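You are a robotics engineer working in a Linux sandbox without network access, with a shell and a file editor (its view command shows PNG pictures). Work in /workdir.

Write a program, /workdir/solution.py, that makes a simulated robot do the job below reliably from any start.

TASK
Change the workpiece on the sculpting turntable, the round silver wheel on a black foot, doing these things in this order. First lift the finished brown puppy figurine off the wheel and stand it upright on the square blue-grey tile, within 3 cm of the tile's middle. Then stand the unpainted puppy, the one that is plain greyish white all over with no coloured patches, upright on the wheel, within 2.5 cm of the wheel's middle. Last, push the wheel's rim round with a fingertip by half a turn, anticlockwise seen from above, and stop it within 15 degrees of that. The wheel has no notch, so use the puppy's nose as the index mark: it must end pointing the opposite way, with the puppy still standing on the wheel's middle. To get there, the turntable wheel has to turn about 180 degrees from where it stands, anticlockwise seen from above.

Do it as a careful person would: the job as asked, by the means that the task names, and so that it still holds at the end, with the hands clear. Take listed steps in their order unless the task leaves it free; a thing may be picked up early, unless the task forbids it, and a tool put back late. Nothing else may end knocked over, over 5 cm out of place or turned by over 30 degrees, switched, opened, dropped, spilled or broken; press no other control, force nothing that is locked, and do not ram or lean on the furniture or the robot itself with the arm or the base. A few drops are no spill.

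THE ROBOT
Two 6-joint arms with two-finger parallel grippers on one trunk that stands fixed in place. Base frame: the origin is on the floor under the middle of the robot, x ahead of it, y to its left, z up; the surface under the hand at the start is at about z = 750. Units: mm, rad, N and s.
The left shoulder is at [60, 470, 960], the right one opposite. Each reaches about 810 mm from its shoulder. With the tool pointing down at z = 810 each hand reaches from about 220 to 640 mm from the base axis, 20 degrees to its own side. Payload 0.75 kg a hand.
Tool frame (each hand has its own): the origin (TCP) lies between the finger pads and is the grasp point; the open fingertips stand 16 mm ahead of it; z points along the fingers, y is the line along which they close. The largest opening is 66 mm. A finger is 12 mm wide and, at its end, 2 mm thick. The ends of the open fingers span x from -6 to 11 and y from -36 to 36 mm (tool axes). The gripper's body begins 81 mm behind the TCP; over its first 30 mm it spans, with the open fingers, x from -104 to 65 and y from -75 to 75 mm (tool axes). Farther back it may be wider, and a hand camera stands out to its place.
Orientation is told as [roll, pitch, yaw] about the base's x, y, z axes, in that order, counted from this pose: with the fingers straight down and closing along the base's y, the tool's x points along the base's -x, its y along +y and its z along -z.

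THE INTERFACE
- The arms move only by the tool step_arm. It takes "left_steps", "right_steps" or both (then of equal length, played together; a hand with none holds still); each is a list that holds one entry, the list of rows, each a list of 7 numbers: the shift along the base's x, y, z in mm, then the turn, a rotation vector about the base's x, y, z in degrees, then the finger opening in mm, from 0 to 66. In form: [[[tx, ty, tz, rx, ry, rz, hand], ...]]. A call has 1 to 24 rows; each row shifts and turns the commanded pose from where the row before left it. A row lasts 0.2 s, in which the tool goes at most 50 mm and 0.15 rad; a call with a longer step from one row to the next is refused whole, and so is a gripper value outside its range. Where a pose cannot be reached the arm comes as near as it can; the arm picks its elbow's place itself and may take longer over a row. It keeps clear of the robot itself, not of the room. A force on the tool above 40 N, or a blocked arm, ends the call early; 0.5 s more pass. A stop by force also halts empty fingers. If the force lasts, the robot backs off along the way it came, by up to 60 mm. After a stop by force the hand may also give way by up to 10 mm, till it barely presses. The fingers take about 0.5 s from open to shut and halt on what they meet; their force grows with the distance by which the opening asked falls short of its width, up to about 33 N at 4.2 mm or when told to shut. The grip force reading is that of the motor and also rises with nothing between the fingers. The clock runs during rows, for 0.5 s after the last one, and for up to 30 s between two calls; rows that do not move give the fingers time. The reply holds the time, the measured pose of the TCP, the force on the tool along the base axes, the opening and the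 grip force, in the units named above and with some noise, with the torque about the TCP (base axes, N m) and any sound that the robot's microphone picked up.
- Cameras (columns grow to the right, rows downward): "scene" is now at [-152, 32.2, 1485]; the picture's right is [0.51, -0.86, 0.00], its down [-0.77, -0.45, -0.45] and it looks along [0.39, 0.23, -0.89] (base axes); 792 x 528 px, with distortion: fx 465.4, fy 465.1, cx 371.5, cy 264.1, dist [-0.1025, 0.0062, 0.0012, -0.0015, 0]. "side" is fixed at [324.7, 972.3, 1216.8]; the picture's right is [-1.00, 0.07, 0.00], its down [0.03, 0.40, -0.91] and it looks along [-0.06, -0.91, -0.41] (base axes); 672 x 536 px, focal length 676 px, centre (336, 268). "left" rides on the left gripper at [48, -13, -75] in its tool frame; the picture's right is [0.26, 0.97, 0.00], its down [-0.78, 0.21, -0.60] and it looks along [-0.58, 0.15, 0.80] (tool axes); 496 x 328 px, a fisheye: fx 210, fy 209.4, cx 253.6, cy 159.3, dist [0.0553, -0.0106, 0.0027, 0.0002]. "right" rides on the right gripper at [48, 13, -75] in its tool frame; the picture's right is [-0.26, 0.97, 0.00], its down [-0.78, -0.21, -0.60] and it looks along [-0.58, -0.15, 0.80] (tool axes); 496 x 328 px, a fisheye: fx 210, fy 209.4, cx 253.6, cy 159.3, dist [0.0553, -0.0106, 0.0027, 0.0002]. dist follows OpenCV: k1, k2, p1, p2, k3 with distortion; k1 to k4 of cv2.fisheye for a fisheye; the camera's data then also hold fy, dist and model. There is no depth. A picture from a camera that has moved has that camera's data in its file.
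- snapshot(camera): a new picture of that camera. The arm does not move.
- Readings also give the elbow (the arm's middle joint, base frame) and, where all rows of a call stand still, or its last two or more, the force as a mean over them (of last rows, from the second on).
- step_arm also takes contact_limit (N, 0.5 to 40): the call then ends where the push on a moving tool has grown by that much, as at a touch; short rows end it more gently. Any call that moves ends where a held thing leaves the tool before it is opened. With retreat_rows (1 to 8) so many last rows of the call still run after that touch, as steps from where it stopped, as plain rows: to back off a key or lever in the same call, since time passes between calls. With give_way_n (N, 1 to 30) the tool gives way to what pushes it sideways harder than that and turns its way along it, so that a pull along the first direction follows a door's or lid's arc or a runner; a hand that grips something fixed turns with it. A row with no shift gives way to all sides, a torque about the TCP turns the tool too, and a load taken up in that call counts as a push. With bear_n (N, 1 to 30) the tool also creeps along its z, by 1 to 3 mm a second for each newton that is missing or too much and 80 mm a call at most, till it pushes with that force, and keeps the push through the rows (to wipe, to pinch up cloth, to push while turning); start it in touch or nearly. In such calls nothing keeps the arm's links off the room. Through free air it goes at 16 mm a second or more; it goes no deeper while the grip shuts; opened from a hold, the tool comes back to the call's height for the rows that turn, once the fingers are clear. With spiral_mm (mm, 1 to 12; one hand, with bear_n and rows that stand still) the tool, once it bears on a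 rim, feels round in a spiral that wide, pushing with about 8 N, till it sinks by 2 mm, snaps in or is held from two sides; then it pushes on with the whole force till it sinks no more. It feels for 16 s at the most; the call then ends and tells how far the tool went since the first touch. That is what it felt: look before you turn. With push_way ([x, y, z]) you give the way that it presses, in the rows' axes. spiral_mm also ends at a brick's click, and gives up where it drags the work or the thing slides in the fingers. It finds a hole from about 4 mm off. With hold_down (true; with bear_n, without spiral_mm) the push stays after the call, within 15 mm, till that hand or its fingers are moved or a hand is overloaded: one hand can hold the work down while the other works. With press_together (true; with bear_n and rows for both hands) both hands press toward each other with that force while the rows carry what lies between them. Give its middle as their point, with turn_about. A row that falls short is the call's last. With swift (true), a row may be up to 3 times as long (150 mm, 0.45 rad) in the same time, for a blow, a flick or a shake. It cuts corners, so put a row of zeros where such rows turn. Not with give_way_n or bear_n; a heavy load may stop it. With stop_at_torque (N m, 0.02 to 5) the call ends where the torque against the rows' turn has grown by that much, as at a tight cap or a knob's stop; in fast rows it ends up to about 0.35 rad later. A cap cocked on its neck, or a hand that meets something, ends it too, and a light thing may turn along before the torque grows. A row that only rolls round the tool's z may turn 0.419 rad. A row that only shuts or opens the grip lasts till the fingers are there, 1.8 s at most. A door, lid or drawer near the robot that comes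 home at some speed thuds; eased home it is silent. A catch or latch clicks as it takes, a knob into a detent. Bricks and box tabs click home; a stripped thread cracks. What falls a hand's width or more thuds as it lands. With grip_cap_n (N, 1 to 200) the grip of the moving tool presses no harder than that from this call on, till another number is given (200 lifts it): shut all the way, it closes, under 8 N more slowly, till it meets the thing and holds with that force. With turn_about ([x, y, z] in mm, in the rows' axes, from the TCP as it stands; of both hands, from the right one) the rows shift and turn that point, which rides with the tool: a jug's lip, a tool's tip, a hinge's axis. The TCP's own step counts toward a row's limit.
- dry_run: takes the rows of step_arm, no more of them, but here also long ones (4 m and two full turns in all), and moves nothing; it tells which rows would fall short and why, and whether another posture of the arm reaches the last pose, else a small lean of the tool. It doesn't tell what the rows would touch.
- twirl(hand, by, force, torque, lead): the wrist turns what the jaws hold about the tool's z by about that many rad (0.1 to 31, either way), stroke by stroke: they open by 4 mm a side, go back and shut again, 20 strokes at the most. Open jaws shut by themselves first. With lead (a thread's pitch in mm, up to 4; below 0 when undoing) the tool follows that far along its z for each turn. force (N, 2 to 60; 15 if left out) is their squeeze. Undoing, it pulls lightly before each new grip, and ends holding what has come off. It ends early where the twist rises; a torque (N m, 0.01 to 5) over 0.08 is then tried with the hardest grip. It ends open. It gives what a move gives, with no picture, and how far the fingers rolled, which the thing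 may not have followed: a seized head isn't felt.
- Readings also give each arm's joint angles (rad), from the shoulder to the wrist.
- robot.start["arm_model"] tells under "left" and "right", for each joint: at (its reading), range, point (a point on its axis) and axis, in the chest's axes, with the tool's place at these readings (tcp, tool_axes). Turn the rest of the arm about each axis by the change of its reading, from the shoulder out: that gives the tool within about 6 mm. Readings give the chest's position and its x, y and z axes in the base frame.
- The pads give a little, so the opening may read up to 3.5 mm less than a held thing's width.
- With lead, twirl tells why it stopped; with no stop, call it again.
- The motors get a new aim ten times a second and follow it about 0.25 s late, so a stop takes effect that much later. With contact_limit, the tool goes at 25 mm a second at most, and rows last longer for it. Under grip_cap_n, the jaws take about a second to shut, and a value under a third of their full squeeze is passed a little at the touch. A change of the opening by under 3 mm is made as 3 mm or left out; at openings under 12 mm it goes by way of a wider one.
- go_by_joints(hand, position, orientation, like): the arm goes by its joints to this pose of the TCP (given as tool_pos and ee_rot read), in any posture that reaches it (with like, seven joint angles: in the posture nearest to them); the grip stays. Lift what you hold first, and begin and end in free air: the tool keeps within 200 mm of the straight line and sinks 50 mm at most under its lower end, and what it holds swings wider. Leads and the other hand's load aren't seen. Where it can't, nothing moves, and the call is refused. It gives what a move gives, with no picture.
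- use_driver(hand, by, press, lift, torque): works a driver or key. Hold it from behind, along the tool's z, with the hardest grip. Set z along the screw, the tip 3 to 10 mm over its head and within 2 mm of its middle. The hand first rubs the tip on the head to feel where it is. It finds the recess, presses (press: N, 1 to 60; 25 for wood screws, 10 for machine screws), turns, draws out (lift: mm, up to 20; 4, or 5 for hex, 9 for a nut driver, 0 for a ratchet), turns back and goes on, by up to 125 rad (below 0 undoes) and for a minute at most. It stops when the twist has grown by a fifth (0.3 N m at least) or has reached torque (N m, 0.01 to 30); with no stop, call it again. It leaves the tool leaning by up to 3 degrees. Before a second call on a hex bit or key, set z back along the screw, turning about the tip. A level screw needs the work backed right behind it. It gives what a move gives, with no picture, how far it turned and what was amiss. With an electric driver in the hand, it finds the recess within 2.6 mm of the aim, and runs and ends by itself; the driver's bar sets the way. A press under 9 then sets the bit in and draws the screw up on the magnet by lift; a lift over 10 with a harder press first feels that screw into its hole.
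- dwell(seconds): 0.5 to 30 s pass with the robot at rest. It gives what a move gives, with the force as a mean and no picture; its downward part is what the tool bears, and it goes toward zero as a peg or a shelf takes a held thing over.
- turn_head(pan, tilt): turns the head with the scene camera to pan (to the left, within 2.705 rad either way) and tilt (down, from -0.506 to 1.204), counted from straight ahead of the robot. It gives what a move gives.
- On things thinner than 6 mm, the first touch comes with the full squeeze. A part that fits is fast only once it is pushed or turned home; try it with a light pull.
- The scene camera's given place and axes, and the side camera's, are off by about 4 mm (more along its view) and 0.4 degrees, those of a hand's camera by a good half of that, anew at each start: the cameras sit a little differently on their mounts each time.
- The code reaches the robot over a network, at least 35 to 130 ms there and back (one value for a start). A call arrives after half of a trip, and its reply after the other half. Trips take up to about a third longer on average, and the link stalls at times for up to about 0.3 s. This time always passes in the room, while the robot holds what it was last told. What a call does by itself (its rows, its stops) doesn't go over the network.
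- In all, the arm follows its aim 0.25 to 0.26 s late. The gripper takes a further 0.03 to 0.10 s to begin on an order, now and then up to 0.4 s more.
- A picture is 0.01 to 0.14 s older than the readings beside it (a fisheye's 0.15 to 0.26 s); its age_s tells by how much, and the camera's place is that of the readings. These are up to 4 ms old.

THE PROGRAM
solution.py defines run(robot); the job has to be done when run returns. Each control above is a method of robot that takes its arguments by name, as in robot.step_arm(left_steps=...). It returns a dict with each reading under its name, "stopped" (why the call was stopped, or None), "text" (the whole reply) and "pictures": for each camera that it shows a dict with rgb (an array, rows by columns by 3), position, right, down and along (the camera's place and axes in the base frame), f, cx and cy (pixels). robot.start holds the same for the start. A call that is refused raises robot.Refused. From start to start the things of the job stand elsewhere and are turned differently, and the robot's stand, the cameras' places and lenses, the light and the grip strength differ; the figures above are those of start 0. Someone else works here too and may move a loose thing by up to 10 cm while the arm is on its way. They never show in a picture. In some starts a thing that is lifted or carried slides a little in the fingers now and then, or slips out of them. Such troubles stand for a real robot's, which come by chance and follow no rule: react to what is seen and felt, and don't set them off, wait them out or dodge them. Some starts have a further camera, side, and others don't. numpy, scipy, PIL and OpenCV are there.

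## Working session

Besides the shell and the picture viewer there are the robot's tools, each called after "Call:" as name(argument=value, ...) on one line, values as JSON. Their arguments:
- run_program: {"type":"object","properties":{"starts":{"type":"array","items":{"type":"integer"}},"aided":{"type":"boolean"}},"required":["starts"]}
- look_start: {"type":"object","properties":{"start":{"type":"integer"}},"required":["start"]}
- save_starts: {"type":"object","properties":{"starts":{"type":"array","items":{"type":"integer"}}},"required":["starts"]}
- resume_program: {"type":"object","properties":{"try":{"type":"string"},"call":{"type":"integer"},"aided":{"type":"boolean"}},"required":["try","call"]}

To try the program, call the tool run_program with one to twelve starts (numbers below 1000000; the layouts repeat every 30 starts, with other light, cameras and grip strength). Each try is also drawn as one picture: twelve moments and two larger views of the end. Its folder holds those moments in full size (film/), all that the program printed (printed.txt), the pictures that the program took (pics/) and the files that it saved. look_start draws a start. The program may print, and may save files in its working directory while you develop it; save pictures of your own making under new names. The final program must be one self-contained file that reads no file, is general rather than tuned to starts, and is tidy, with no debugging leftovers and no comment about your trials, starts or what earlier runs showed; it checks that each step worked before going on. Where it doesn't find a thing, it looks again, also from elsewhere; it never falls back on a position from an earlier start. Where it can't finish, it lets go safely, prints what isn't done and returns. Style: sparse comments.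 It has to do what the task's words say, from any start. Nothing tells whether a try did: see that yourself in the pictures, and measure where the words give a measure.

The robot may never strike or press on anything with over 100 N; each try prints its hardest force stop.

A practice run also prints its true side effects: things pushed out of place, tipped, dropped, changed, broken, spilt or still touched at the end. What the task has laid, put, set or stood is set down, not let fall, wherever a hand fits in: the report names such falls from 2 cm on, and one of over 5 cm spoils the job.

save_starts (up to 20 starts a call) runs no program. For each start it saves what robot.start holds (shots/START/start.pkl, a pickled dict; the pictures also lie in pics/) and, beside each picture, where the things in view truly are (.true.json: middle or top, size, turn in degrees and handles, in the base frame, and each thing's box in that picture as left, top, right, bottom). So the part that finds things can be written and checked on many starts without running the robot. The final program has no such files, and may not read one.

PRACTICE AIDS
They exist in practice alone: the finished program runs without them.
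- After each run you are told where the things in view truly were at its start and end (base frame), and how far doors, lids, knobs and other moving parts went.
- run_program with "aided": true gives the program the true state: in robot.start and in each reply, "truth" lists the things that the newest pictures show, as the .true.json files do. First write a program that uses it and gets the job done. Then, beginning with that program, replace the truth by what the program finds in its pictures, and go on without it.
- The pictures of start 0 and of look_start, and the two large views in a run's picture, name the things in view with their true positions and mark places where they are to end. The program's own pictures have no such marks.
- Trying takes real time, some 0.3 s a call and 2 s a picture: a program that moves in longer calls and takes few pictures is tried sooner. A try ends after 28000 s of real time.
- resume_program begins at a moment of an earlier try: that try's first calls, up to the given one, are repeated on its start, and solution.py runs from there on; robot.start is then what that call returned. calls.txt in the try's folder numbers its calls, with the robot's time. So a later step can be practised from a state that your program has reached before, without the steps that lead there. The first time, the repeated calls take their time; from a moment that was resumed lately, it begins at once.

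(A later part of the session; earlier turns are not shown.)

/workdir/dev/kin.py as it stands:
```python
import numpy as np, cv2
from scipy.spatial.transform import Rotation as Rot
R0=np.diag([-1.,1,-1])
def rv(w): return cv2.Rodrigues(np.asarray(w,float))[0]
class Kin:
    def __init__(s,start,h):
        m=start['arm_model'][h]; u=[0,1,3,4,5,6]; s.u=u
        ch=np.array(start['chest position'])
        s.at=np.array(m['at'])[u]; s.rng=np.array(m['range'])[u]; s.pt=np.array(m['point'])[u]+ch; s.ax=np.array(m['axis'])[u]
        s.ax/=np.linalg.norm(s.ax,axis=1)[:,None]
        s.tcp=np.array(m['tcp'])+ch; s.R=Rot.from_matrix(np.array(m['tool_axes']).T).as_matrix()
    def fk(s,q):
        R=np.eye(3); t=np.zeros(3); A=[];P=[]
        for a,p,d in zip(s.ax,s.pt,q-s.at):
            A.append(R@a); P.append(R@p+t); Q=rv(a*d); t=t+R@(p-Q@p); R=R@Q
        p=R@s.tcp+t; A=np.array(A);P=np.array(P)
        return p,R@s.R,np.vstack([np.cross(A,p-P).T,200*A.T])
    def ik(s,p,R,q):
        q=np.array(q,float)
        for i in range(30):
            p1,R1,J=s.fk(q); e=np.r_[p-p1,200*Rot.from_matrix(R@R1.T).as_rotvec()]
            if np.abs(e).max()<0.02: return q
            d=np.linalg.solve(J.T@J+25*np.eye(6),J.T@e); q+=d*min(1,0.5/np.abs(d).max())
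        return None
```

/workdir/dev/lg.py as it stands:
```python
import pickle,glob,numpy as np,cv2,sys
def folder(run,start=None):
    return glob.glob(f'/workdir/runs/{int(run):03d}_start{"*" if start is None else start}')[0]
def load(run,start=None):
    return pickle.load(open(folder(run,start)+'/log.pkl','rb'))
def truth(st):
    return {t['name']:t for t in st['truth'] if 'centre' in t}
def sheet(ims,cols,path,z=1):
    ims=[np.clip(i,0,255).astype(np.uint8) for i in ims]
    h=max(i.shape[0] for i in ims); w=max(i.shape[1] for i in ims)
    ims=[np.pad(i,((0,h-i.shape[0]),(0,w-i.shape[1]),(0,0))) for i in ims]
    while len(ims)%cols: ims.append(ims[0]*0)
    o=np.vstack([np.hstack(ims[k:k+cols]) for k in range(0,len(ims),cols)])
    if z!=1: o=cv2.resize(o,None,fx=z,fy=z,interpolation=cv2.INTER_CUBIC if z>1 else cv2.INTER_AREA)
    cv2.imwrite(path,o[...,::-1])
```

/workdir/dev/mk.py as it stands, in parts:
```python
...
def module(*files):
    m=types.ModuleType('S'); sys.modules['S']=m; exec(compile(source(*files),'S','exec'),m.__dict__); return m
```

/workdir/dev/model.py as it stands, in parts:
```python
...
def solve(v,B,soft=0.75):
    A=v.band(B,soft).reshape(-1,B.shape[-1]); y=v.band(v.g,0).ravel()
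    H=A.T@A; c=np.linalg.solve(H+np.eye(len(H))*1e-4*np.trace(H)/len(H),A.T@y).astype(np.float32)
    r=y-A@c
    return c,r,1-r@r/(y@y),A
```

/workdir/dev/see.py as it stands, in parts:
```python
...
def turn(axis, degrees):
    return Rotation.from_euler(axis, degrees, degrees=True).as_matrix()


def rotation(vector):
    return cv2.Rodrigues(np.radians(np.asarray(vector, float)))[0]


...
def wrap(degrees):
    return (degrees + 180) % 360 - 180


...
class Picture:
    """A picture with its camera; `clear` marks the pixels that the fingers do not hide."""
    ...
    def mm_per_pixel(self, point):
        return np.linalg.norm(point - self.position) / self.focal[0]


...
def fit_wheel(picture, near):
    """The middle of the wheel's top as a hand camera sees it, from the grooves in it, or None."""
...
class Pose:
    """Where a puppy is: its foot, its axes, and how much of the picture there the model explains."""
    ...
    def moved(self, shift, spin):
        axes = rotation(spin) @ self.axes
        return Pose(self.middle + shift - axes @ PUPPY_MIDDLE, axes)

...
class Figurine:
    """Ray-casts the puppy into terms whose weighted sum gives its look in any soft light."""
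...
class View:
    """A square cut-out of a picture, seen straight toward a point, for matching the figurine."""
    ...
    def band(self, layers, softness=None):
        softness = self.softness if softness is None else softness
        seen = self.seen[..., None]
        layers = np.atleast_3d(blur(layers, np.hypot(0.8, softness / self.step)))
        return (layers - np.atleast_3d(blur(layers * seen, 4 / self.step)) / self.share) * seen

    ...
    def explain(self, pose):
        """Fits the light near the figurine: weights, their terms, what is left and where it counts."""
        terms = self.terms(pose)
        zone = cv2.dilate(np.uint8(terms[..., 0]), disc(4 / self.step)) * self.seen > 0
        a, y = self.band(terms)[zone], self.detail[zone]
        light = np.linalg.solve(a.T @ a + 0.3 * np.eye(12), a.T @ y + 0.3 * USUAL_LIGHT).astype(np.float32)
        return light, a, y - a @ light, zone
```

```bash
cd /workdir; cat dev/fit2.py; cat dev/model.py; python -c "
import pickle,numpy as np
np.set_printoptions(precision=1,suppress=True,linewidth=150)
print(np.array(pickle.load(open('dev/parts.pkl','rb'))))"
```

```text
import os; os.environ['OMP_NUM_THREADS']='1'; os.environ['OPENBLAS_NUM_THREADS']='1'
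import fitmodel as F
from fitmodel import *
import multiprocessing as mp
cv2.setNumThreads(1)
tab,data=pickle.load(open(sys.argv[1],'rb'))
if sys.argv[1]=='fit0.pkl':
    data=[d for i,d in enumerate(data) if i not in(10,13)]
    tab[0,3:6]=[14.5,18.5,13]; tab[0,0]=-.5; tab[5,0]=13.5; tab[4,0]=10.5; tab[6,0]=12.5; tab[1,3:5]=[11.5,12.5]; tab[2,1]=18.5
    for d in data:
        if d[0].fish:
            yaw=np.degrees(np.arctan2(d[2][1,0],d[2][0,0])); c=d[1]+d[2]@[0,0,26]; d[2]=rotz(0 if d[3] else 145); d[1]=c-[0,0,26]
free=[(i,j) for i in range(len(tab)) for j in range(9) if not(j in(1,6,7) and not tab[i,9]) and not (j==7 and i not in(2,4,10)) and not (j==6 and i not in(2,7,9)) and not(j==8 and i in (0,1,2,9,10,11))]
mk0=F.mkview
def job(a):
    d,tab=a; m=Model(tab)
    def mk(cam,p,R,half=38,res=0.5):
        v=mk0(cam,p,R,half,res); B=v.basis(m,p,R,False); v.ok*=cv2.dilate((B[...,0]>0).astype(np.uint8),cv2.getStructuringElement(cv2.MORPH_ELLIPSE,(15,15))); return v
    F.mkview=mk
    refine(d,m,2)
    cam,p,R,br=d; v=mk(cam,p,R); B=v.basis(m,p,R,br); c,r,sc,A=solve(v,B); J=[]; I0=B@c
    for i,j in free:
        e=6 if j in(6,7) else .05 if j==8 else .35
        t=tab.copy(); t[i,j]+=e; t2=tab.copy(); t2[i,j]-=e
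        J.append(v.band((v.basis(Model(t),p,R,br)-v.basis(Model(t2),p,R,br))@c,.75).ravel()/2)
    Jp=[]
    for j in range(6 if cam.fish else 3):
        q=np.zeros(6); q[j]=[.5,.5,.5,2,2,2][j]
        if not cam.fish: q[:3]=[v.x,v.y,v.x][j]*.5
        Jp.append(v.band((v.basis(m,*step(p,R,q),br)-v.basis(m,*step(p,R,-q),br))@c,.75).ravel())
    N=np.column_stack([A]+Jp).astype(float); J=np.array(J).T.astype(float); J-=N@np.linalg.lstsq(N,J,rcond=1e-4)[0]
    w=1/(r.var()); return d,J.T@J*w,J.T@r*w,sc
if __name__=='__main__':
  with mp.Pool(2) as P:
    for it in range(int(sys.argv[3])):
        out=P.map(job,[(d,tab) for d in data]); data=[o[0] for o in out]
        H=sum(o[1] for o in out); g=sum(o[2] for o in out); q=np.linalg.solve(H+np.eye(len(H))*300,g)*1.5
        for (i,j),x in zip(free,np.clip(q,-2.5,2.5)): tab[i,j]+=x*(6 if j in(6,7) else .05 if j==8 else .35)
        print(it,np.mean([o[3] for o in out]),np.abs(q).max(),flush=True)
        pickle.dump((tab,data),open(sys.argv[2],'wb'))
  np.set_printoptions(precision=2,suppress=True,linewidth=150); print(tab)
  show(Model(tab),'a.png',data)
import numpy as np, cv2
from scipy.spatial.transform import Rotation as Rot
from cam import Cam
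# centre, half axes, roll, yaw, albedo, paired
INIT=[
 [0,0,33, 13,17,13, 0,0, .35,0],
 [-2,0,11, 11,12,12, 0,0, .35,0],
 [0,19,32, 6,3.5,9.5, 15,0, .35,1],
 [4,20,26, 3,3,3, 0,0, .6,1],
 [9.5,9.5,28, 2.5,4,3, 0,30, .6,1],
 [12.5,0,32.5, 2.8,2.8,2.8, 0,0, .1,0],
 [11.5,5.5,35.5, 1.2,1.2,1.2, 0,0, .1,1],
 [-3,4.5,48, 2.5,4,3, 0,0, .1,1],
 [7,0,13, 4,7,8, 0,0, .12,0],
 [7,9,13, 3.5,3.5,7.5, 0,0, .35,1],
 [4,9,4, 7,5,4.5, 0,0, .35,1],
 [-13,0,5, 3,3,3, 0,0, .35,0]]
class Model:
    def __init__(s,T):
        C=[];A=[];al=[]
        for r in T:
            for sg in ((1,-1) if r[9] else (1,)):
                C.append([r[0],sg*r[1],r[2]]); Q=Rot.from_euler('xz',[sg*r[6],sg*r[7]],degrees=True).as_matrix()
                A.append(Q@np.diag(1/np.array(r[3:6])**2)@Q.T); al.append(r[8])
        s.C=np.array(C,np.float32); s.M=np.array(A,np.float32); s.al=np.array(al,np.float32)
        s.MC=np.einsum('kij,kj->ki',s.M,s.C); s.cmc=(s.MC*s.C).sum(1)
    def render(s,o,D,p,R,brown):
        """o camera, D rays (N,3) world; returns hit idx, basis"""
        o=((o-p)@R).astype(np.float32); d=D@R.astype(np.float32)
        t0=-(d@(o-np.float32([0,0,26]))); Q=o+d*t0[:,None]
        near=np.flatnonzero(((Q-np.float32([0,0,26]))**2).sum(1)<29**2)
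        d=d[near]; Q=Q[near]; M9=s.M.reshape(-1,9).T
        outer=lambda a,b:(a[:,:,None]*b[:,None,:]).reshape(-1,9)
        a=outer(d,d)@M9; b=outer(d,Q)@M9-d@s.MC.T; c=outer(Q,Q)@M9-2*Q@s.MC.T+s.cmc-1
        disc=b*b-a*c
        t=np.where(disc>0,(-b-np.sqrt(np.abs(disc)))/a,np.float32(1e4)); k=t.argmin(1); t=t[np.arange(len(k)),k]
        h=t<1e3; k=k[h]; P=Q[h]+d[h]*t[h,None]
        G=(P@s.M.transpose(1,0,2).reshape(3,-1)).reshape(len(P),-1,3)-s.MC
        d2=np.maximum(outer(P,P)@M9-2*P@s.MC.T+s.cmc,1)
        G/=np.sqrt(np.einsum('nki,nki->nk',G,G))[...,None]
        i=np.arange(len(P)); n=G[i,k]; inv=1/np.sqrt(d2)
        occ=np.clip((inv-np.einsum('nki,ni->nk',G,n))/(1+inv),0,1); occ=occ*np.sqrt(occ)/d2; occ[i,k]=0
        tot=occ.sum(1); sat=(1-np.exp(-tot))/(tot+1e-6)
        bent=-np.einsum('nk,nki->ni',occ,G)*sat[:,None]
        Rf=R.T.astype(np.float32)
        B=np.column_stack([np.ones(len(P),np.float32),n@Rf,tot*sat,bent@Rf])
        if brown: B=B*s.al[k,None]
        return near[h],B
class View:
    def __init__(s,cam,centre,half,res):
        z=centre-cam.pos; s.dist=np.linalg.norm(z); z=z/s.dist
        x=np.cross(cam.R[:,1],z); x/=np.linalg.norm(x); y=np.cross(z,x)
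        a=np.arange(-int(half/res),int(half/res)+1)*res; s.n=len(a); s.X,s.Y=np.meshgrid(a,a)
        P=centre+s.X[...,None]*x+s.Y[...,None]*y; uv=cam.project(P).astype(np.float32)
        s.rgb=cv2.remap(cam.rgb,uv[...,0],uv[...,1],cv2.INTER_CUBIC); s.g=s.rgb[...,1].astype(np.float32)
        h,w=cam.rgb.shape[:2]; s.ok=((uv>1).all(-1)&(uv[...,0]<w-2)&(uv[...,1]<h-2)).astype(np.float32)
        D=(P-cam.pos).reshape(-1,3); s.D=(D/np.linalg.norm(D,axis=1)[:,None]).astype(np.float32); s.o=cam.pos
        s.res=res; s.px=s.dist/cam.f[0]; s.x,s.y,s.z=x,y,z
    def band(s,im,soft):
        g=lambda a,sg: cv2.GaussianBlur(a,(0,0),sg/s.res)
        im=g(im,np.hypot(0.5*s.res,soft*s.px)+0.15)
        w=s.ok if im.ndim==2 else s.ok[...,None]; n=g(s.ok,4)+1e-3
        return (im-g(im*w,4)/(n if im.ndim==2 else n[...,None]))*w
    def basis(s,m,p,R,brown):
        idx,B=m.render(s.o,s.D,p,R,brown); N=s.n**2
        out=np.zeros((N,13),np.float32)
        t=(p[2]-s.o[2])/s.D[:,2]; G=s.o+s.D*t[:,None]-p
        for j,(c,r) in enumerate(((m.C[0],15),(m.C[1],12))):
            v=R@c-G; d2=np.einsum('ni,ni->n',v,v); out[:,11+j]=np.minimum(r*r*v[:,2]/d2**1.5,1)
        out[:,8]=1; out[:,9]=s.X.ravel()/30; out[:,10]=s.Y.ravel()/30
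        out[idx]=0; out[idx,:8]=B
        return out.reshape(s.n,s.n,13)
def rotz(d): return Rot.from_euler('z',d,degrees=True).as_matrix()
def solve(v,B,soft=0.75):
    A=v.band(B,soft).reshape(-1,B.shape[-1]); y=v.band(v.g,0).ravel()
    H=A.T@A; c=np.linalg.solve(H+np.eye(len(H))*1e-4*np.trace(H)/len(H),A.T@y).astype(np.float32)
    r=y-A@c
    return c,r,1-r@r/(y@y),A
[[ -0.7   0.   36.7  14.9  16.9  14.8   0.    0.    0. ]
 [  0.2   0.    9.8  11.4  12.1  12.8   0.    0.    0. ]
 [ -1.   17.   37.4   7.4   4.6   9.3  25.1   4.6   0. ]
 [  3.9  19.7  33.2   4.1   2.8   4.    0.    0.    0.4]
 [  9.7   9.6  35.1   3.5   4.2   4.1   0.   28.1   0.4]
 [ 14.2   0.   39.2   2.9   2.9   2.9   0.    0.   -1. ]
 [ 11.8   5.7  41.8   1.3   1.3   1.3   0.    0.   -1. ]
 [ -5.4   4.4  52.7   2.8   4.4   3.2  24.1   0.   -0.9]
 [  7.1   0.   14.9   6.    7.2   6.6   0.    0.   -0.7]
 [  9.3   9.2  14.7   4.5   4.3   5.6  -5.3   0.    0. ]
 [  5.6   9.7   5.6   8.2   6.9   6.7   0.   -8.8   0. ]
 [-10.8   0.    3.3   4.4   3.6   3.5   0.    0.    0. ]]
```

View /workdir/start0/pics/000_scene.png

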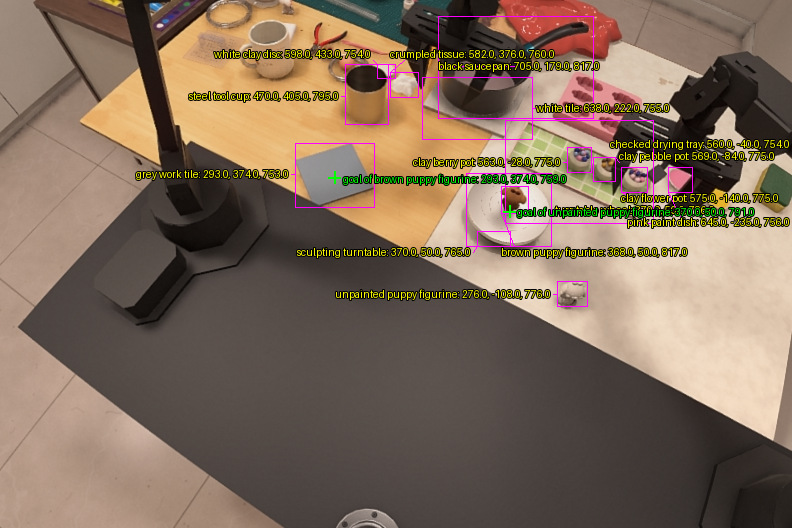

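```bash
cd /workdir/dev; cat > v1.py <<'E'
from lg import *
ims=[]
for i in (10,18,6):
    st,log=load(5,i)
    L=[(t,r['pictures'][k['camera']]['rgb']) for n,t,k,r in log if n=='snapshot' and t in('cal','white')]
    ims+=[L[0][1],L[2][1],L[-3][1],L[-1][1]]
sheet(ims,4,'a.png',0.8)
E
python v1.py
```

```text
(no output)
```

View /workdir/dev/a.png

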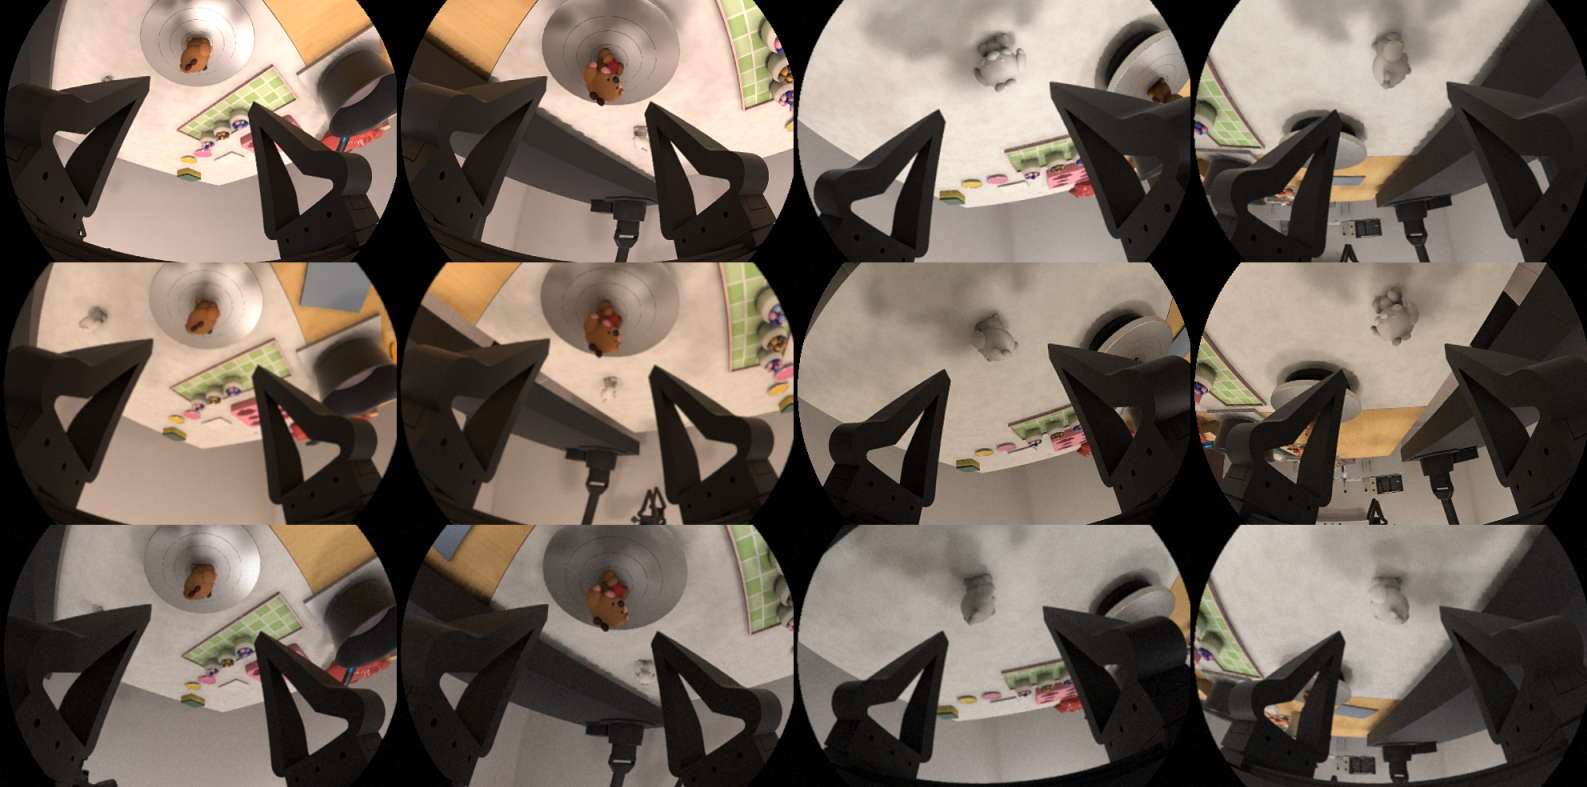

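```bash
cd /workdir/dev; cat >> see.py <<'E'


def motions_of(kind):
    """Small trial motions (shift, spin): on a known level, at any height, or in every way."""
    return np.diag([0.6, 0.6, 0.6, 2.5, 2.5, 2.5])[{"level": [0, 1, 5], "upright": [0, 1, 2, 5]}.get(kind, slice(6))]


def fit_puppy(picture, pose, brown, kind="level", rounds=8, detail=0.7):
    """Moves the model until it explains the picture best."""
    motions, step = motions_of(kind), max(detail, 0.6 * picture.mm_per_pixel(pose.middle))
    motions[:, :3] *= step / 0.7
    for _ in range(rounds):
        view = View(picture, pose.middle, 38, step, brown)
        light, terms, rest, zone = view.explain(pose)
        if zone.sum() * step ** 2 < 600:
            return Pose(pose.foot, pose.axes)
        slopes = np.dstack([(view.terms(pose.moved(m[:3], m[3:])) - view.terms(pose.moved(-m[:3], -m[3:]))) @ light / 2
                            for m in motions])
        a = np.hstack([view.band(slopes)[zone], terms])
        amounts = np.linalg.solve(a.T @ a + 0.01 * np.eye(a.shape[1]), a.T @ rest)[:len(motions)]
        change = np.clip(1.6 * amounts, -4, 4) @ motions
        pose = pose.moved(change[:3], change[3:])
        if np.abs(amounts).max() < 0.1:
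            break
    _, _, rest, zone = view.explain(pose)
    return Pose(pose.foot, pose.axes, float(1 - rest.var() / (view.detail[zone].var() + 1e-6)))
E
cat > cal.py <<'E'
# calibrated hand pictures with true puppy poses, from aided logs
import pickle,mk,numpy as np,copy
from lg import *
from kin import *
from scipy.optimize import least_squares
S=mk.module('see.py'); np.set_printoptions(precision=1,suppress=True,linewidth=150)
out=[]
for i in (10,18,6):
  st,log=load(5,i); T=truth(st); w=np.array(T['turntable wheel']['centre'])+[0,0,5]
  for h in ('left','right'):
    K=Kin(st,h); obs=[]; pics=[]
    for n,t,k,r in log:
        if n=='step_arm': last=r
        if t in('cal','white') and k['camera']==h:
            q=np.array(last[h+'_joint angles'])[K.u]; pics.append((t,q,r['pictures'][h],truth(r)))
            if t=='cal':
                P=S.Picture(r['pictures'][h]); f=S.fit_wheel(P,w)
                if f is not None and f[1]>90: obs.append((q,f[0]))
    def fix(x,q):
        p0,Ra,_=K.fk(q); p1,Rb,_=K.fk(q+np.radians(x[:6])); D=rv(np.radians(Ra@x[6:9]))@Rb@Ra.T
        return D,p1+Ra@x[9:12]-D@p0
    def res(x):
        o=[]
        for q,f in obs:
            D,t=fix(x,q); n=D@S.rotation([*f[3:],0])[:,2]
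            o+=list(D@f[:3]+t-w)+list(np.degrees(n[:2])*2)
        return np.r_[o,x[:6]/4,x[6:9]/.3,x[9:]/2.5]
    o=least_squares(res,np.zeros(12)); print(i,h,len(obs),o.x)
    for t,q,d,tr in pics:
        D,tt=fix(o.x,q); d=dict(d); d['position']=D@d['position']+tt
        for a in('right','down','along'): d[a]=D@d[a]
        name='brown puppy figurine' if t=='cal' else 'unpainted puppy figurine'; th=tr.get(name) or T[name]
        out.append((i,h,t=='cal',d,th))
pickle.dump(out,open('calpics.pkl','wb')); print(out[0][4],out[-1][4])
E
python cal.py
```

```text
10 left 9 [ 1.2  0.7 -1.1 -4.4  1.5 -4.4 -0.3  0.4  0.  -1.5  1.1 -2.7]
10 right 9 [-1.3  0.  -0.7  3.4  2.  -1.8 -0.3 -0.2 -0.  -0.5  1.1  3.1]
18 left 8 [ 0.2 -0.1 -0.3 -0.4  0.8 -3.8  0.  -0.1  0.  -0.6 -0.9 -1.6]
18 right 10 [-1.2 -1.2  0.8  4.2 -0.6 -0.2 -0.1 -0.2  0.   3.9 -0.1 -0.9]
6 left 9 [ 1.1  0.2 -0.4 -3.5  0.5 -2.9  0.1 -0.1 -0.  -2.1 -1.3  2.6]
6 right 8 [ 1.7 -0.2  0.4 -3.1 -2.4 -1.3  0.2  0.1  0.   3.3  2.4 -5.3]
{'name': 'brown puppy figurine', 'centre': [368.0, 50.0, 817.0], 'size': [46.0, 30.0, 51.0], 'yaw': 90.0, 'tilt': 0, 'foot_top_z': [791.0, 842.0]} {'name': 'unpainted puppy figurine', 'centre': [280.0, -217.0, 776.0], 'size': [46.0, 30.0, 51.0], 'yaw': 142.0, 'tilt': 0, 'foot_top_z': [750.0, 801.0]}
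```

```bash
cd /workdir/dev; cat > t4.py <<'E'
import os; os.environ['OMP_NUM_THREADS']='1'; os.environ['OPENBLAS_NUM_THREADS']='1'
import pickle,mk,numpy as np,time
from lg import *
S=mk.module('see.py'); np.set_printoptions(precision=2,suppress=True,linewidth=170)
def true_pose(t):
    R=S.turn('z',t['yaw']-90); return S.Pose(np.array([*t['centre'][:2],t['foot_top_z'][0]])+R@[2,0,0],R)
if __name__=='__main__':
  ims=[];L=[]
  for i,h,br,d,t in pickle.load(open('calpics.pkl','rb')):
    P=S.Picture(d); p0=true_pose(t); t0=time.time()
    if not br:
        c=[S.fit_puppy(P,p0.moved([0,0,0],[0,0,a]),br) for a in(0,180)]; print([round(x.fit,2) for x in c]); p=max(c,key=lambda x:x.fit)
    else: p=S.fit_puppy(P,p0,br)
    v=S.View(P,p.middle,38,.7,br); l,a,rest,zone=v.explain(p)
    print(i,h,br,p.foot-p0.foot,round(S.wrap(p.nose-p0.nose),1),round(p.fit,2),round(time.time()-t0,1),l)
    ims.append(np.hstack([v.detail,v.band(v.terms(p))@l])[...,None].repeat(3,2)*500+128)
  sheet(ims,7,'a.png')
E
python t4.py
```

```text
10 left True [-1.69 -0.4   0.  ] 0.4 0.87 0.4 [-1.02  0.83  0.09  0.14  0.49 -0.24 -0.02 -0.39 -0.31 -0.3   0.09 -1.5 ]
10 left True [-2.46 -0.66  0.  ] -0.6 0.8 0.4 [-0.82  0.9   0.1   0.2   0.42 -0.48 -0.36  0.04 -0.35 -0.16 -0.11 -0.78]
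10 left True [-3.59  0.94  0.  ] 1.2 0.74 0.4 [-0.54  0.79  0.13 -0.02  0.23 -0.54 -0.78 -0.29 -0.15 -0.01  0.21 -0.63]
10 left True [-1.42  0.04  0.  ] 0.1 0.85 0.4 [-1.08  0.75  0.26  0.16  0.32 -0.57  0.37 -0.36 -0.68 -0.07 -0.04 -1.57]
10 left True [-3.37  0.84  0.  ] 0.1 0.86 0.4 [-0.76  0.85  0.18  0.14  0.22 -0.33  0.46  0.31 -0.36 -0.59 -0.04 -1.52]
10 left True [ 0.02 -1.76  0.  ] 1.0 0.83 0.4 [-0.97  1.    0.03  0.08  0.44 -0.62  0.28  0.17 -0.29 -0.31 -0.17 -1.53]
10 left True [-2.23  0.22  0.  ] -0.1 0.88 0.4 [-0.93  0.85  0.03  0.21  0.28 -0.33  0.07 -0.52 -0.1  -0.34  0.22 -1.46]
10 left True [-1.43  0.13  0.  ] 1.0 0.84 0.4 [-0.92  1.1   0.09  0.12  0.37 -0.59  0.31 -0.23  0.07 -0.42 -0.13 -0.64]
10 left True [-1.72 -0.09  0.  ] -1.4 0.8 0.4 [-0.86  0.89  0.09  0.21  0.53 -0.33 -0.42  0.01 -0.06  0.03 -0.03 -0.17]
10 left True [-2.92 -0.18  0.  ] 1.9 0.81 0.4 [-1.02  1.01  0.2   0.21  0.61 -0.2   0.87 -0.53 -1.2  -0.52  0.19 -1.1 ]
10 right True [-2.62  0.19  0.  ] 0.0 0.85 0.3 [-0.74  0.81  0.08  0.1   0.09 -0.23  0.15  0.26 -0.35 -0.26  0.17 -0.47]
10 right True [-2.24  0.61  0.  ] 0.2 0.89 0.3 [-0.91  0.69  0.26  0.2   0.28 -0.57  0.45 -0.33 -0.49  0.01 -0.41 -1.14]
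10 right True [-1.77  0.63  0.  ] 0.2 0.9 0.4 [-1.15  0.69  0.23  0.19  0.64 -0.69  0.57 -0.65 -1.32 -0.26 -0.01 -1.68]
10 right True [-2.16  0.44  0.  ] -0.2 0.81 0.4 [-0.94  0.69  0.12 -0.    0.36 -0.53 -0.47 -0.14 -0.17 -0.11  0.25 -0.38]
10 right True [-1.83  1.1   0.  ] -0.3 0.8 0.4 [-0.81  0.77  0.05 -0.08  0.42 -0.74 -0.86  0.47 -0.45 -0.19  0.05 -0.51]
10 right True [-2.37 -1.04  0.  ] -0.1 0.84 0.3 [-0.61  0.85  0.25  0.21  0.25 -0.35 -0.17 -0.16 -0.6  -0.34  0.05 -0.87]
10 right True [-2.24  0.65  0.  ] 0.2 0.85 0.4 [-0.79  0.81  0.    0.12  0.25 -0.26  0.23  0.24 -0.59 -0.31  0.31 -0.56]
10 right True [-1.27 -0.26  0.  ] -1.3 0.82 0.4 [-0.6   0.88  0.34  0.15  0.33 -0.46 -0.04  0.2  -0.47 -0.27 -0.03 -0.56]
10 right True [-1.66  0.04  0.  ] 1.4 0.83 0.4 [-0.77  0.87  0.21  0.22  0.48 -0.3   0.59 -0.48 -0.87 -0.39 -0.29 -0.89]
10 right True [-2.15  2.44  0.  ] -0.5 0.77 0.4 [-0.82  0.83  0.12 -0.1   0.46 -0.42 -0.88  0.5  -0.44 -0.24  0.09 -0.38]
[0.73, 0.19]
10 right False [2.47 0.78 0.  ] -0.8 0.73 0.8 [-0.32  0.    0.2   0.15  0.14 -0.9   0.91 -0.21 -0.66 -0.09  0.02 -1.34]
[0.74, 0.18]
10 right False [1.91 1.47 0.  ] 0.0 0.74 0.6 [-0.31  0.    0.13  0.16  0.08 -0.69  0.34  0.03 -0.26  0.03  0.1  -1.09]
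[0.61, 0.26]
10 right False [0.97 1.94 0.  ] -1.0 0.61 0.4 [-0.4   0.    0.11  0.09  0.15 -0.39 -0.11 -0.11 -0.12  0.06 -0.07 -0.82]
18 left True [-2.28 -0.13  0.  ] -0.0 0.9 0.3 [-0.77  0.66  0.09  0.08  0.26 -0.15  0.07 -0.19 -0.23 -0.19  0.13 -1.01]
18 left True [-2.47 -0.91  0.  ] -2.0 0.85 0.3 [-0.68  0.65  0.    0.07  0.22 -0.43 -0.15  0.11 -0.08 -0.13 -0.19 -0.74]
18 left True [-2.58  0.77  0.  ] -1.2 0.8 0.3 [-0.43  0.65 -0.08  0.02  0.13 -0.46 -0.26 -0.28 -0.15 -0.07 -0.14 -0.65]
18 left True [-1.91  0.43  0.  ] 1.3 0.86 0.1 [-0.82  0.55  0.45  0.17  0.17 -0.56  0.43 -0.42 -0.62  0.2  -0.15 -1.14]
18 left True [-2.19  0.15  0.  ] 0.2 0.88 0.3 [-0.61  0.69  0.18  0.16  0.15 -0.25  0.19  0.24 -0.51 -0.42  0.08 -1.08]
18 left True [-1.48 -0.19  0.  ] 0.2 0.87 0.2 [-0.81  0.83  0.1   0.02  0.21 -0.45  0.18  0.03 -0.23 -0.38 -0.04 -1.11]
18 left True [-2.53  0.04  0.  ] -0.3 0.92 0.3 [-0.77  0.67  0.06  0.09  0.22 -0.25  0.07 -0.1   0.02 -0.28  0.18 -1.19]
18 left True [-1.52 -0.25  0.  ] 1.5 0.85 0.4 [-0.66  0.7   0.16  0.04  0.35 -0.47  0.36 -0.19 -0.16 -0.13  0.04 -0.44]
18 left True [-2.01 -1.04  0.  ] -1.9 0.81 0.2 [-0.69  0.63  0.05  0.08  0.31 -0.38 -0.32 -0.03 -0.17 -0.03 -0.08 -0.29]
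18 left True [-2.31  0.92  0.  ] 1.5 0.78 0.4 [-0.78  0.61  0.28  0.2   0.61 -0.1   0.11 -0.34 -1.32 -0.21  0.02 -0.6 ]
18 right True [-2.67 -0.67  0.  ] 1.0 0.86 0.3 [-0.74  0.91  0.02  0.15  0.15 -0.14  0.24  0.31 -0.59 -0.41  0.18 -0.54]
18 right True [-1.45  0.58  0.  ] -0.6 0.87 0.4 [-1.15  0.69  0.23  0.18  0.52 -0.64  0.71 -0.3  -0.9   0.16 -0.39 -1.17]
18 right True [0.09 1.37 0.  ] 0.6 0.86 0.4 [-1.29  0.79  0.14  0.23  0.67 -0.58  0.98 -0.53 -1.11 -0.22 -0.3  -1.68]
18 right True [-1.59  1.56  0.  ] 1.5 0.79 0.4 [-1.1   0.74  0.19  0.01  0.48 -0.52 -0.36 -0.24 -0.3  -0.03  0.18 -0.77]
18 right True [-0.91  1.84  0.  ] 0.6 0.72 0.3 [-1.11  0.76  0.18 -0.16  0.65 -0.52 -1.04  0.38 -0.65 -0.21  0.12 -0.72]
18 right True [-3.13 -1.21  0.  ] 0.8 0.77 0.3 [-0.58  0.93  0.17  0.19  0.35 -0.41  0.09 -0.02 -0.51 -0.51  0.11 -0.85]
18 right True [-1.45 -0.02  0.  ] -0.2 0.82 0.3 [-0.76  0.89  0.1   0.05  0.22 -0.15  0.25  0.54 -0.7  -0.39 -0.05 -0.65]
18 right True [-4.53 -3.34  0.  ] -0.6 0.78 0.3 [-0.46  0.98  0.24  0.24  0.31 -0.59  0.54  0.21 -0.44 -0.45  0.13 -0.22]
18 right True [-0.58  0.57  0.  ] 0.8 0.82 0.3 [-1.02  0.91  0.14  0.27  0.63 -0.24  0.44 -0.45 -1.01 -0.45 -0.23 -1.03]
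18 right True [-2.38  0.81  0.  ] 0.6 0.75 0.3 [-0.9   0.81  0.17 -0.06  0.52 -0.43 -0.7  -0.05 -0.26 -0.3   0.1  -0.57]
[0.63, 0.17]
18 right False [-1.25 -0.84  0.  ] -0.5 0.63 0.7 [-0.36  0.    0.07  0.08  0.26 -0.59  0.17 -0.09 -0.2  -0.12 -0.01 -0.6 ]
[0.72, 0.28]
18 right False [-2.35 -2.33  0.  ] 0.8 0.72 0.6 [-0.34  0.    0.18  0.07  0.16 -0.64 -0.23  0.05 -0.09  0.06 -0.1  -0.65]
[0.77, 0.2]
18 right False [-1.31 -0.37  0.  ] -0.7 0.77 0.7 [-0.32  0.    0.15  0.16  0.15 -0.69 -0.65  0.75 -0.52  0.07 -0.08 -0.76]
6 left True [-2.03 -0.67  0.  ] 1.3 0.88 0.3 [-0.81  0.72  0.13  0.09  0.33 -0.25 -0.04 -0.12 -0.11 -0.18  0.14 -1.  ]
6 left True [-2.31 -0.69  0.  ] -0.7 0.8 0.2 [-0.69  0.76  0.21  0.2   0.33 -0.4  -0.45 -0.06 -0.13 -0.13 -0.02 -0.61]
6 left True [-3.38  0.83  0.  ] -0.3 0.75 0.3 [-0.39  0.74  0.07 -0.01  0.26 -0.47 -0.59 -0.17 -0.19  0.02  0.06 -0.53]
6 left True [-2.36  0.23  0.  ] 0.9 0.85 0.2 [-1.11  0.54  0.44  0.22  0.31 -0.66  0.51 -0.53 -0.81  0.06  0.11 -1.45]
6 left True [-2.96  0.39  0.  ] -0.7 0.85 0.3 [-0.63  0.66  0.31  0.2   0.21 -0.47  0.31 -0.09 -0.4  -0.38 -0.23 -1.09]
6 left True [-0.42 -1.14  0.  ] 0.1 0.84 0.3 [-0.9   0.82  0.05  0.07  0.36 -0.53  0.16  0.11 -0.17 -0.27 -0.14 -1.32]
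6 left True [-3.24  0.32  0.  ] 0.3 0.9 0.3 [-0.76  0.72  0.15  0.05  0.28 -0.36  0.04  0.08 -0.02 -0.11  0.25 -1.1 ]
6 left True [-0.08 -1.16  0.  ] 0.4 0.85 0.4 [-0.81  0.89  0.08 -0.01  0.29 -0.44 -0.05  0.05 -0.02 -0.26 -0.22 -0.74]
6 left True [-1.41 -1.57  0.  ] -0.4 0.81 0.4 [-0.71  0.75  0.2   0.17  0.41 -0.26 -0.48  0.02 -0.08  0.1   0.06 -0.22]
6 left True [-1.83  0.77  0.  ] 0.1 0.8 0.4 [-1.01  0.76  0.26  0.18  0.52 -0.32  0.51 -0.03 -1.03 -0.42  0.15 -0.98]
6 right True [-2.18 -0.57  0.  ] 1.0 0.87 0.2 [-0.77  0.76  0.16  0.17  0.21 -0.2   0.12 -0.17 -0.53 -0.35  0.21 -0.99]
6 right True [-0.68  0.1   0.  ] 1.2 0.86 0.2 [-1.02  0.71  0.46  0.18  0.31 -0.6   0.67 -0.23 -0.74 -0.09 -0.05 -1.36]
6 right True [-1.45 -0.24  0.  ] 2.0 0.86 0.4 [-0.86  0.73  0.26 -0.02  0.16 -0.2  -0.25 -0.13 -0.3  -0.37  0.12 -1.28]
6 right True [-2.08  0.45  0.  ] 1.6 0.81 0.3 [-0.84  0.65  0.2   0.05  0.38 -0.61 -0.63 -0.3  -0.33 -0.12  0.36 -0.55]
6 right True [-2.38  0.54  0.  ] 0.8 0.83 0.4 [-0.66  0.64  0.04  0.08  0.17 -0.42 -0.48  0.11 -0.13  0.14 -0.54 -0.68]
6 right True [-1.91 -0.61  0.  ] 0.5 0.85 0.4 [-0.6   0.75  0.33  0.16  0.26 -0.48  0.05  0.09 -0.43 -0.29  0.2  -0.87]
6 right True [-1.74 -0.21  0.  ] 1.3 0.9 0.3 [-0.79  0.76  0.15  0.15  0.14 -0.29  0.07 -0.12 -0.24 -0.36  0.08 -1.14]
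6 right True [-2.03 -0.71  0.  ] -1.0 0.81 0.2 [-0.53  0.74  0.4   0.14  0.26 -0.61  0.31  0.34 -0.38 -0.25  0.11 -0.56]
6 right True [-0.99 -0.08  0.  ] 2.0 0.8 0.3 [-0.89  0.76  0.32  0.23  0.53 -0.08  0.44 -0.41 -1.1  -0.24 -0.16 -0.66]
6 right True [-2.27  0.08  0.  ] 1.5 0.81 0.4 [-0.7   0.65  0.12 -0.01  0.32 -0.37 -0.72  0.33 -0.35 -0.18  0.31 -0.33]
[0.77, 0.25]
6 right False [ 0.49 -1.8   0.  ] 1.1 0.77 0.8 [-0.35  0.    0.3   0.14  0.12 -0.17 -0.47 -0.19 -0.16  0.04  0.09 -0.66]
[0.74, 0.26]
6 right False [ 0.39 -2.95  0.  ] -0.2 0.74 0.8 [-0.27  0.    0.2   0.19  0.08 -0.38 -0.13 -0.43 -0.32 -0.16  0.09 -0.84]
[0.73, 0.27]
6 right False [ 1.04 -2.51  0.  ] 0.4 0.73 0.7 [-0.31  0.    0.08  0.21  0.14 -0.4  -0.14 -0.34 -0.38 -0.04  0.12 -0.71]
```

View /workdir/dev/a.png

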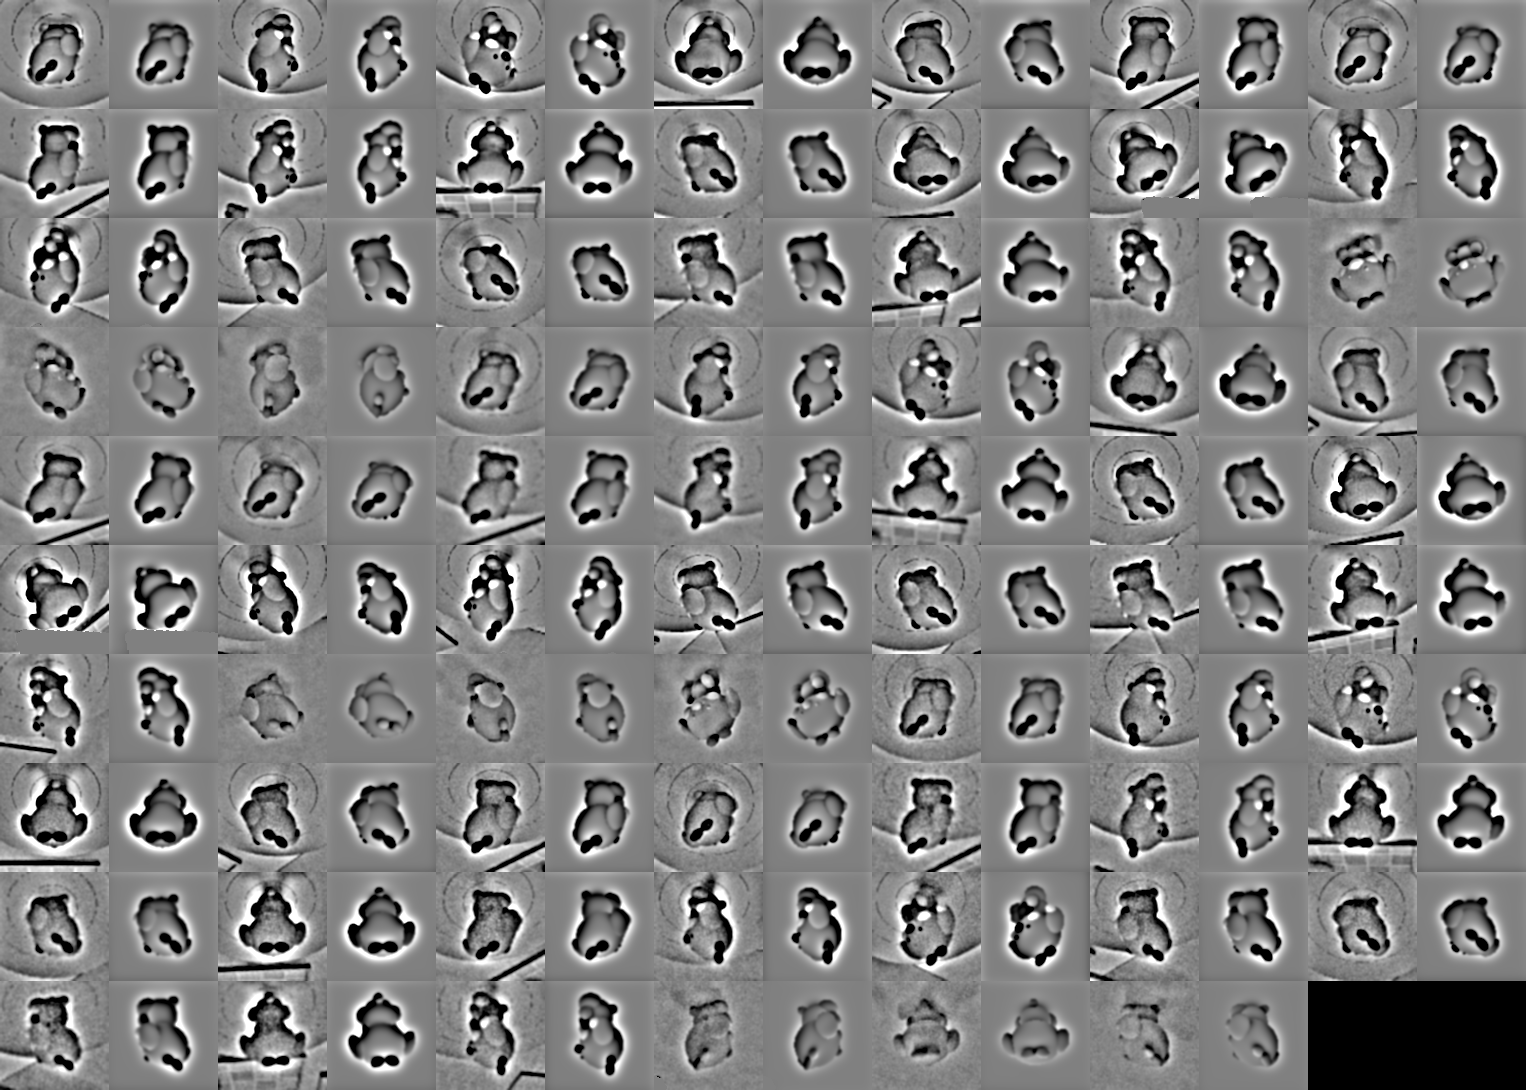

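```bash
cd /workdir/dev; cp parts.pkl parts0.pkl; cat > fit3.py <<'E'
import os; os.environ['OMP_NUM_THREADS']='1'; os.environ['OPENBLAS_NUM_THREADS']='1'
import pickle,mk,numpy as np,time,sys,cv2
from lg import *
import multiprocessing as mp
cv2.setNumThreads(1)
S=mk.module('see.py'); np.set_printoptions(precision=2,suppress=True,linewidth=170)
tab=np.array(pickle.load(open('parts.pkl','rb')))
def true_pose(t):
    R=S.turn('z',t['yaw']-90); return S.Pose(np.array([*t['centre'][:2],t['foot_top_z'][0]],float),R)
D=pickle.load(open('calpics.pkl','rb')); D=[d for k,d in enumerate(D) if not d[2] or k%3==0]
PIC=[S.Picture(d[3]) for d in D]; poses=[true_pose(d[4]) for d in D]
free=[(i,j) for i in range(len(tab)) for j in range(9) if not(j in(1,6,7) and not tab[i,1]) and not (j==7 and i not in(2,4,10)) and not (j==6 and i not in(2,7,9)) and not(j==8 and i in (0,1,2,9,10,11))]
def job(a):
    k,p,tab=a; P=PIC[k]; br=D[k][2]; S.FIGURINE=S.Figurine(tab)
    p=S.fit_puppy(P,p,br,rounds=3); v=S.View(P,p.middle,38,.6,br); l,A,r,zone=v.explain(p); J=[]
    def ren(t,pp=p): S.FIGURINE=S.Figurine(t); return v.terms(pp)@l
    for i,j in free:
        e=6 if j in(6,7) else .1 if j==8 else .4
        t=tab.copy(); t[i,j]+=e; t2=tab.copy(); t2[i,j]-=e
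        J.append(v.band((ren(t)-ren(t2))[...,None]/2)[zone][:,0])
    Jp=[v.band((ren(tab,p.moved(m[:3],m[3:]))-ren(tab,p.moved(-m[:3],-m[3:])))[...,None])[zone][:,0] for m in S.motions_of('level')]
    N=np.column_stack([A]+Jp).astype(float); J=np.array(J).T.astype(float); J-=N@np.linalg.lstsq(N,J,rcond=1e-5)[0]
    w=(1 if br else 2)/r.var(); return p.foot,p.axes,J.T@J*w,J.T@r*w,p.fit,l
if __name__=='__main__':
  with mp.Pool(2) as Q:
    for it in range(int(sys.argv[1])):
        out=Q.map(job,[(k,p,tab) for k,p in enumerate(poses)]); poses=[S.Pose(o[0],o[1]) for o in out]
        H=sum(o[2] for o in out); g=sum(o[3] for o in out); q=np.linalg.solve(H+np.eye(len(H))*500,g)*1.4
        for (i,j),x in zip(free,np.clip(q,-2,2)): tab[i,j]+=x*(6 if j in(6,7) else .1 if j==8 else .4)
        br=np.array([d[2] for d in D]); f=np.array([o[4] for o in out])
        e=np.array([(p.foot-true_pose(d[4]).foot)@p.axes for p,d in zip(poses,D)])
        print(it,f[br].mean().round(3),f[~br].mean().round(3),np.abs(q).max().round(2),e.mean(0),e.std(0),flush=True)
        pickle.dump(tab,open('parts1.pkl','wb'))
  print(tab); L=np.array([o[5] for o in out]); print(L[br].mean(0),L[br].std(0)); print(L[~br].mean(0),L[~br].std(0))
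E
time python fit3.py 10
```

```text
0 0.826 0.71 1.65 [ 0.26 -0.66  0.  ] [0.91 1.16 0.  ]
1 0.856 0.743 0.97 [ 0.28 -0.52  0.  ] [0.74 1.06 0.  ]
2 0.866 0.747 0.8 [ 0.21 -0.6   0.  ] [0.78 1.09 0.  ]
3 0.868 0.75 0.79 [ 0.25 -0.53  0.  ] [0.75 1.08 0.  ]
4 0.87 0.75 0.6 [ 0.17 -0.59  0.  ] [0.78 1.08 0.  ]
5 0.872 0.749 0.65 [ 0.14 -0.54  0.  ] [0.75 1.1  0.  ]
6 0.87 0.753 0.51 [ 0.14 -0.59  0.  ] [0.76 1.06 0.  ]
7 0.873 0.753 0.38 [ 0.1  -0.54  0.  ] [0.75 1.09 0.  ]
8 0.872 0.753 0.46 [ 0.13 -0.58  0.  ] [0.78 1.08 0.  ]
9 0.872 0.755 0.32 [ 0.12 -0.56  0.  ] [0.76 1.09 0.  ]
[[ -0.49   0.    36.87  15.06  16.95  14.78   0.     0.     0.  ]
 [  0.21   0.     9.16  10.71  11.92  15.36   0.     0.     0.  ]
 [ -0.88  16.8   37.95   7.3    4.82   9.2   27.38   3.18   0.  ]
 [  4.03  19.7   33.86   4.3    3.06   3.43   0.     0.     0.35]
 [ 10.12   9.67  35.56   3.32   4.35   4.43   0.    34.66   0.44]
 [ 14.23   0.    40.34   2.82   3.22   3.45   0.     0.    -0.92]
 [ 10.82   5.67  43.27   1.43   1.19   2.07   0.     0.    -1.01]
 [ -5.58   4.63  53.54   2.66   4.05   3.14   9.62   0.    -1.02]
 [  7.59   0.    15.12   6.3    6.75   7.25   0.     0.    -0.63]
 [  9.93   8.76  13.85   4.9    4.05   7.59 -13.78   0.     0.  ]
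 [  6.1   10.03   4.25   7.21   6.22   7.86   0.    -4.61   0.  ]
 [-10.91   0.     2.78   3.81   4.28   3.33   0.     0.     0.  ]]
[-0.78  0.71  0.14  0.13  0.37 -0.54  0.15 -0.13 -0.3  -0.17  0.01 -0.63] [0.21 0.08 0.12 0.09 0.13 0.14 0.44 0.27 0.28 0.18 0.17 0.45]
[-0.35  0.    0.16  0.13  0.16 -0.52 -0.09 -0.1  -0.3  -0.03  0.01 -0.76] [0.04 0.   0.06 0.04 0.05 0.17 0.43 0.31 0.19 0.09 0.08 0.28]
real	3m24.785s
user	6m7.089s
sys	0m2.405s
```

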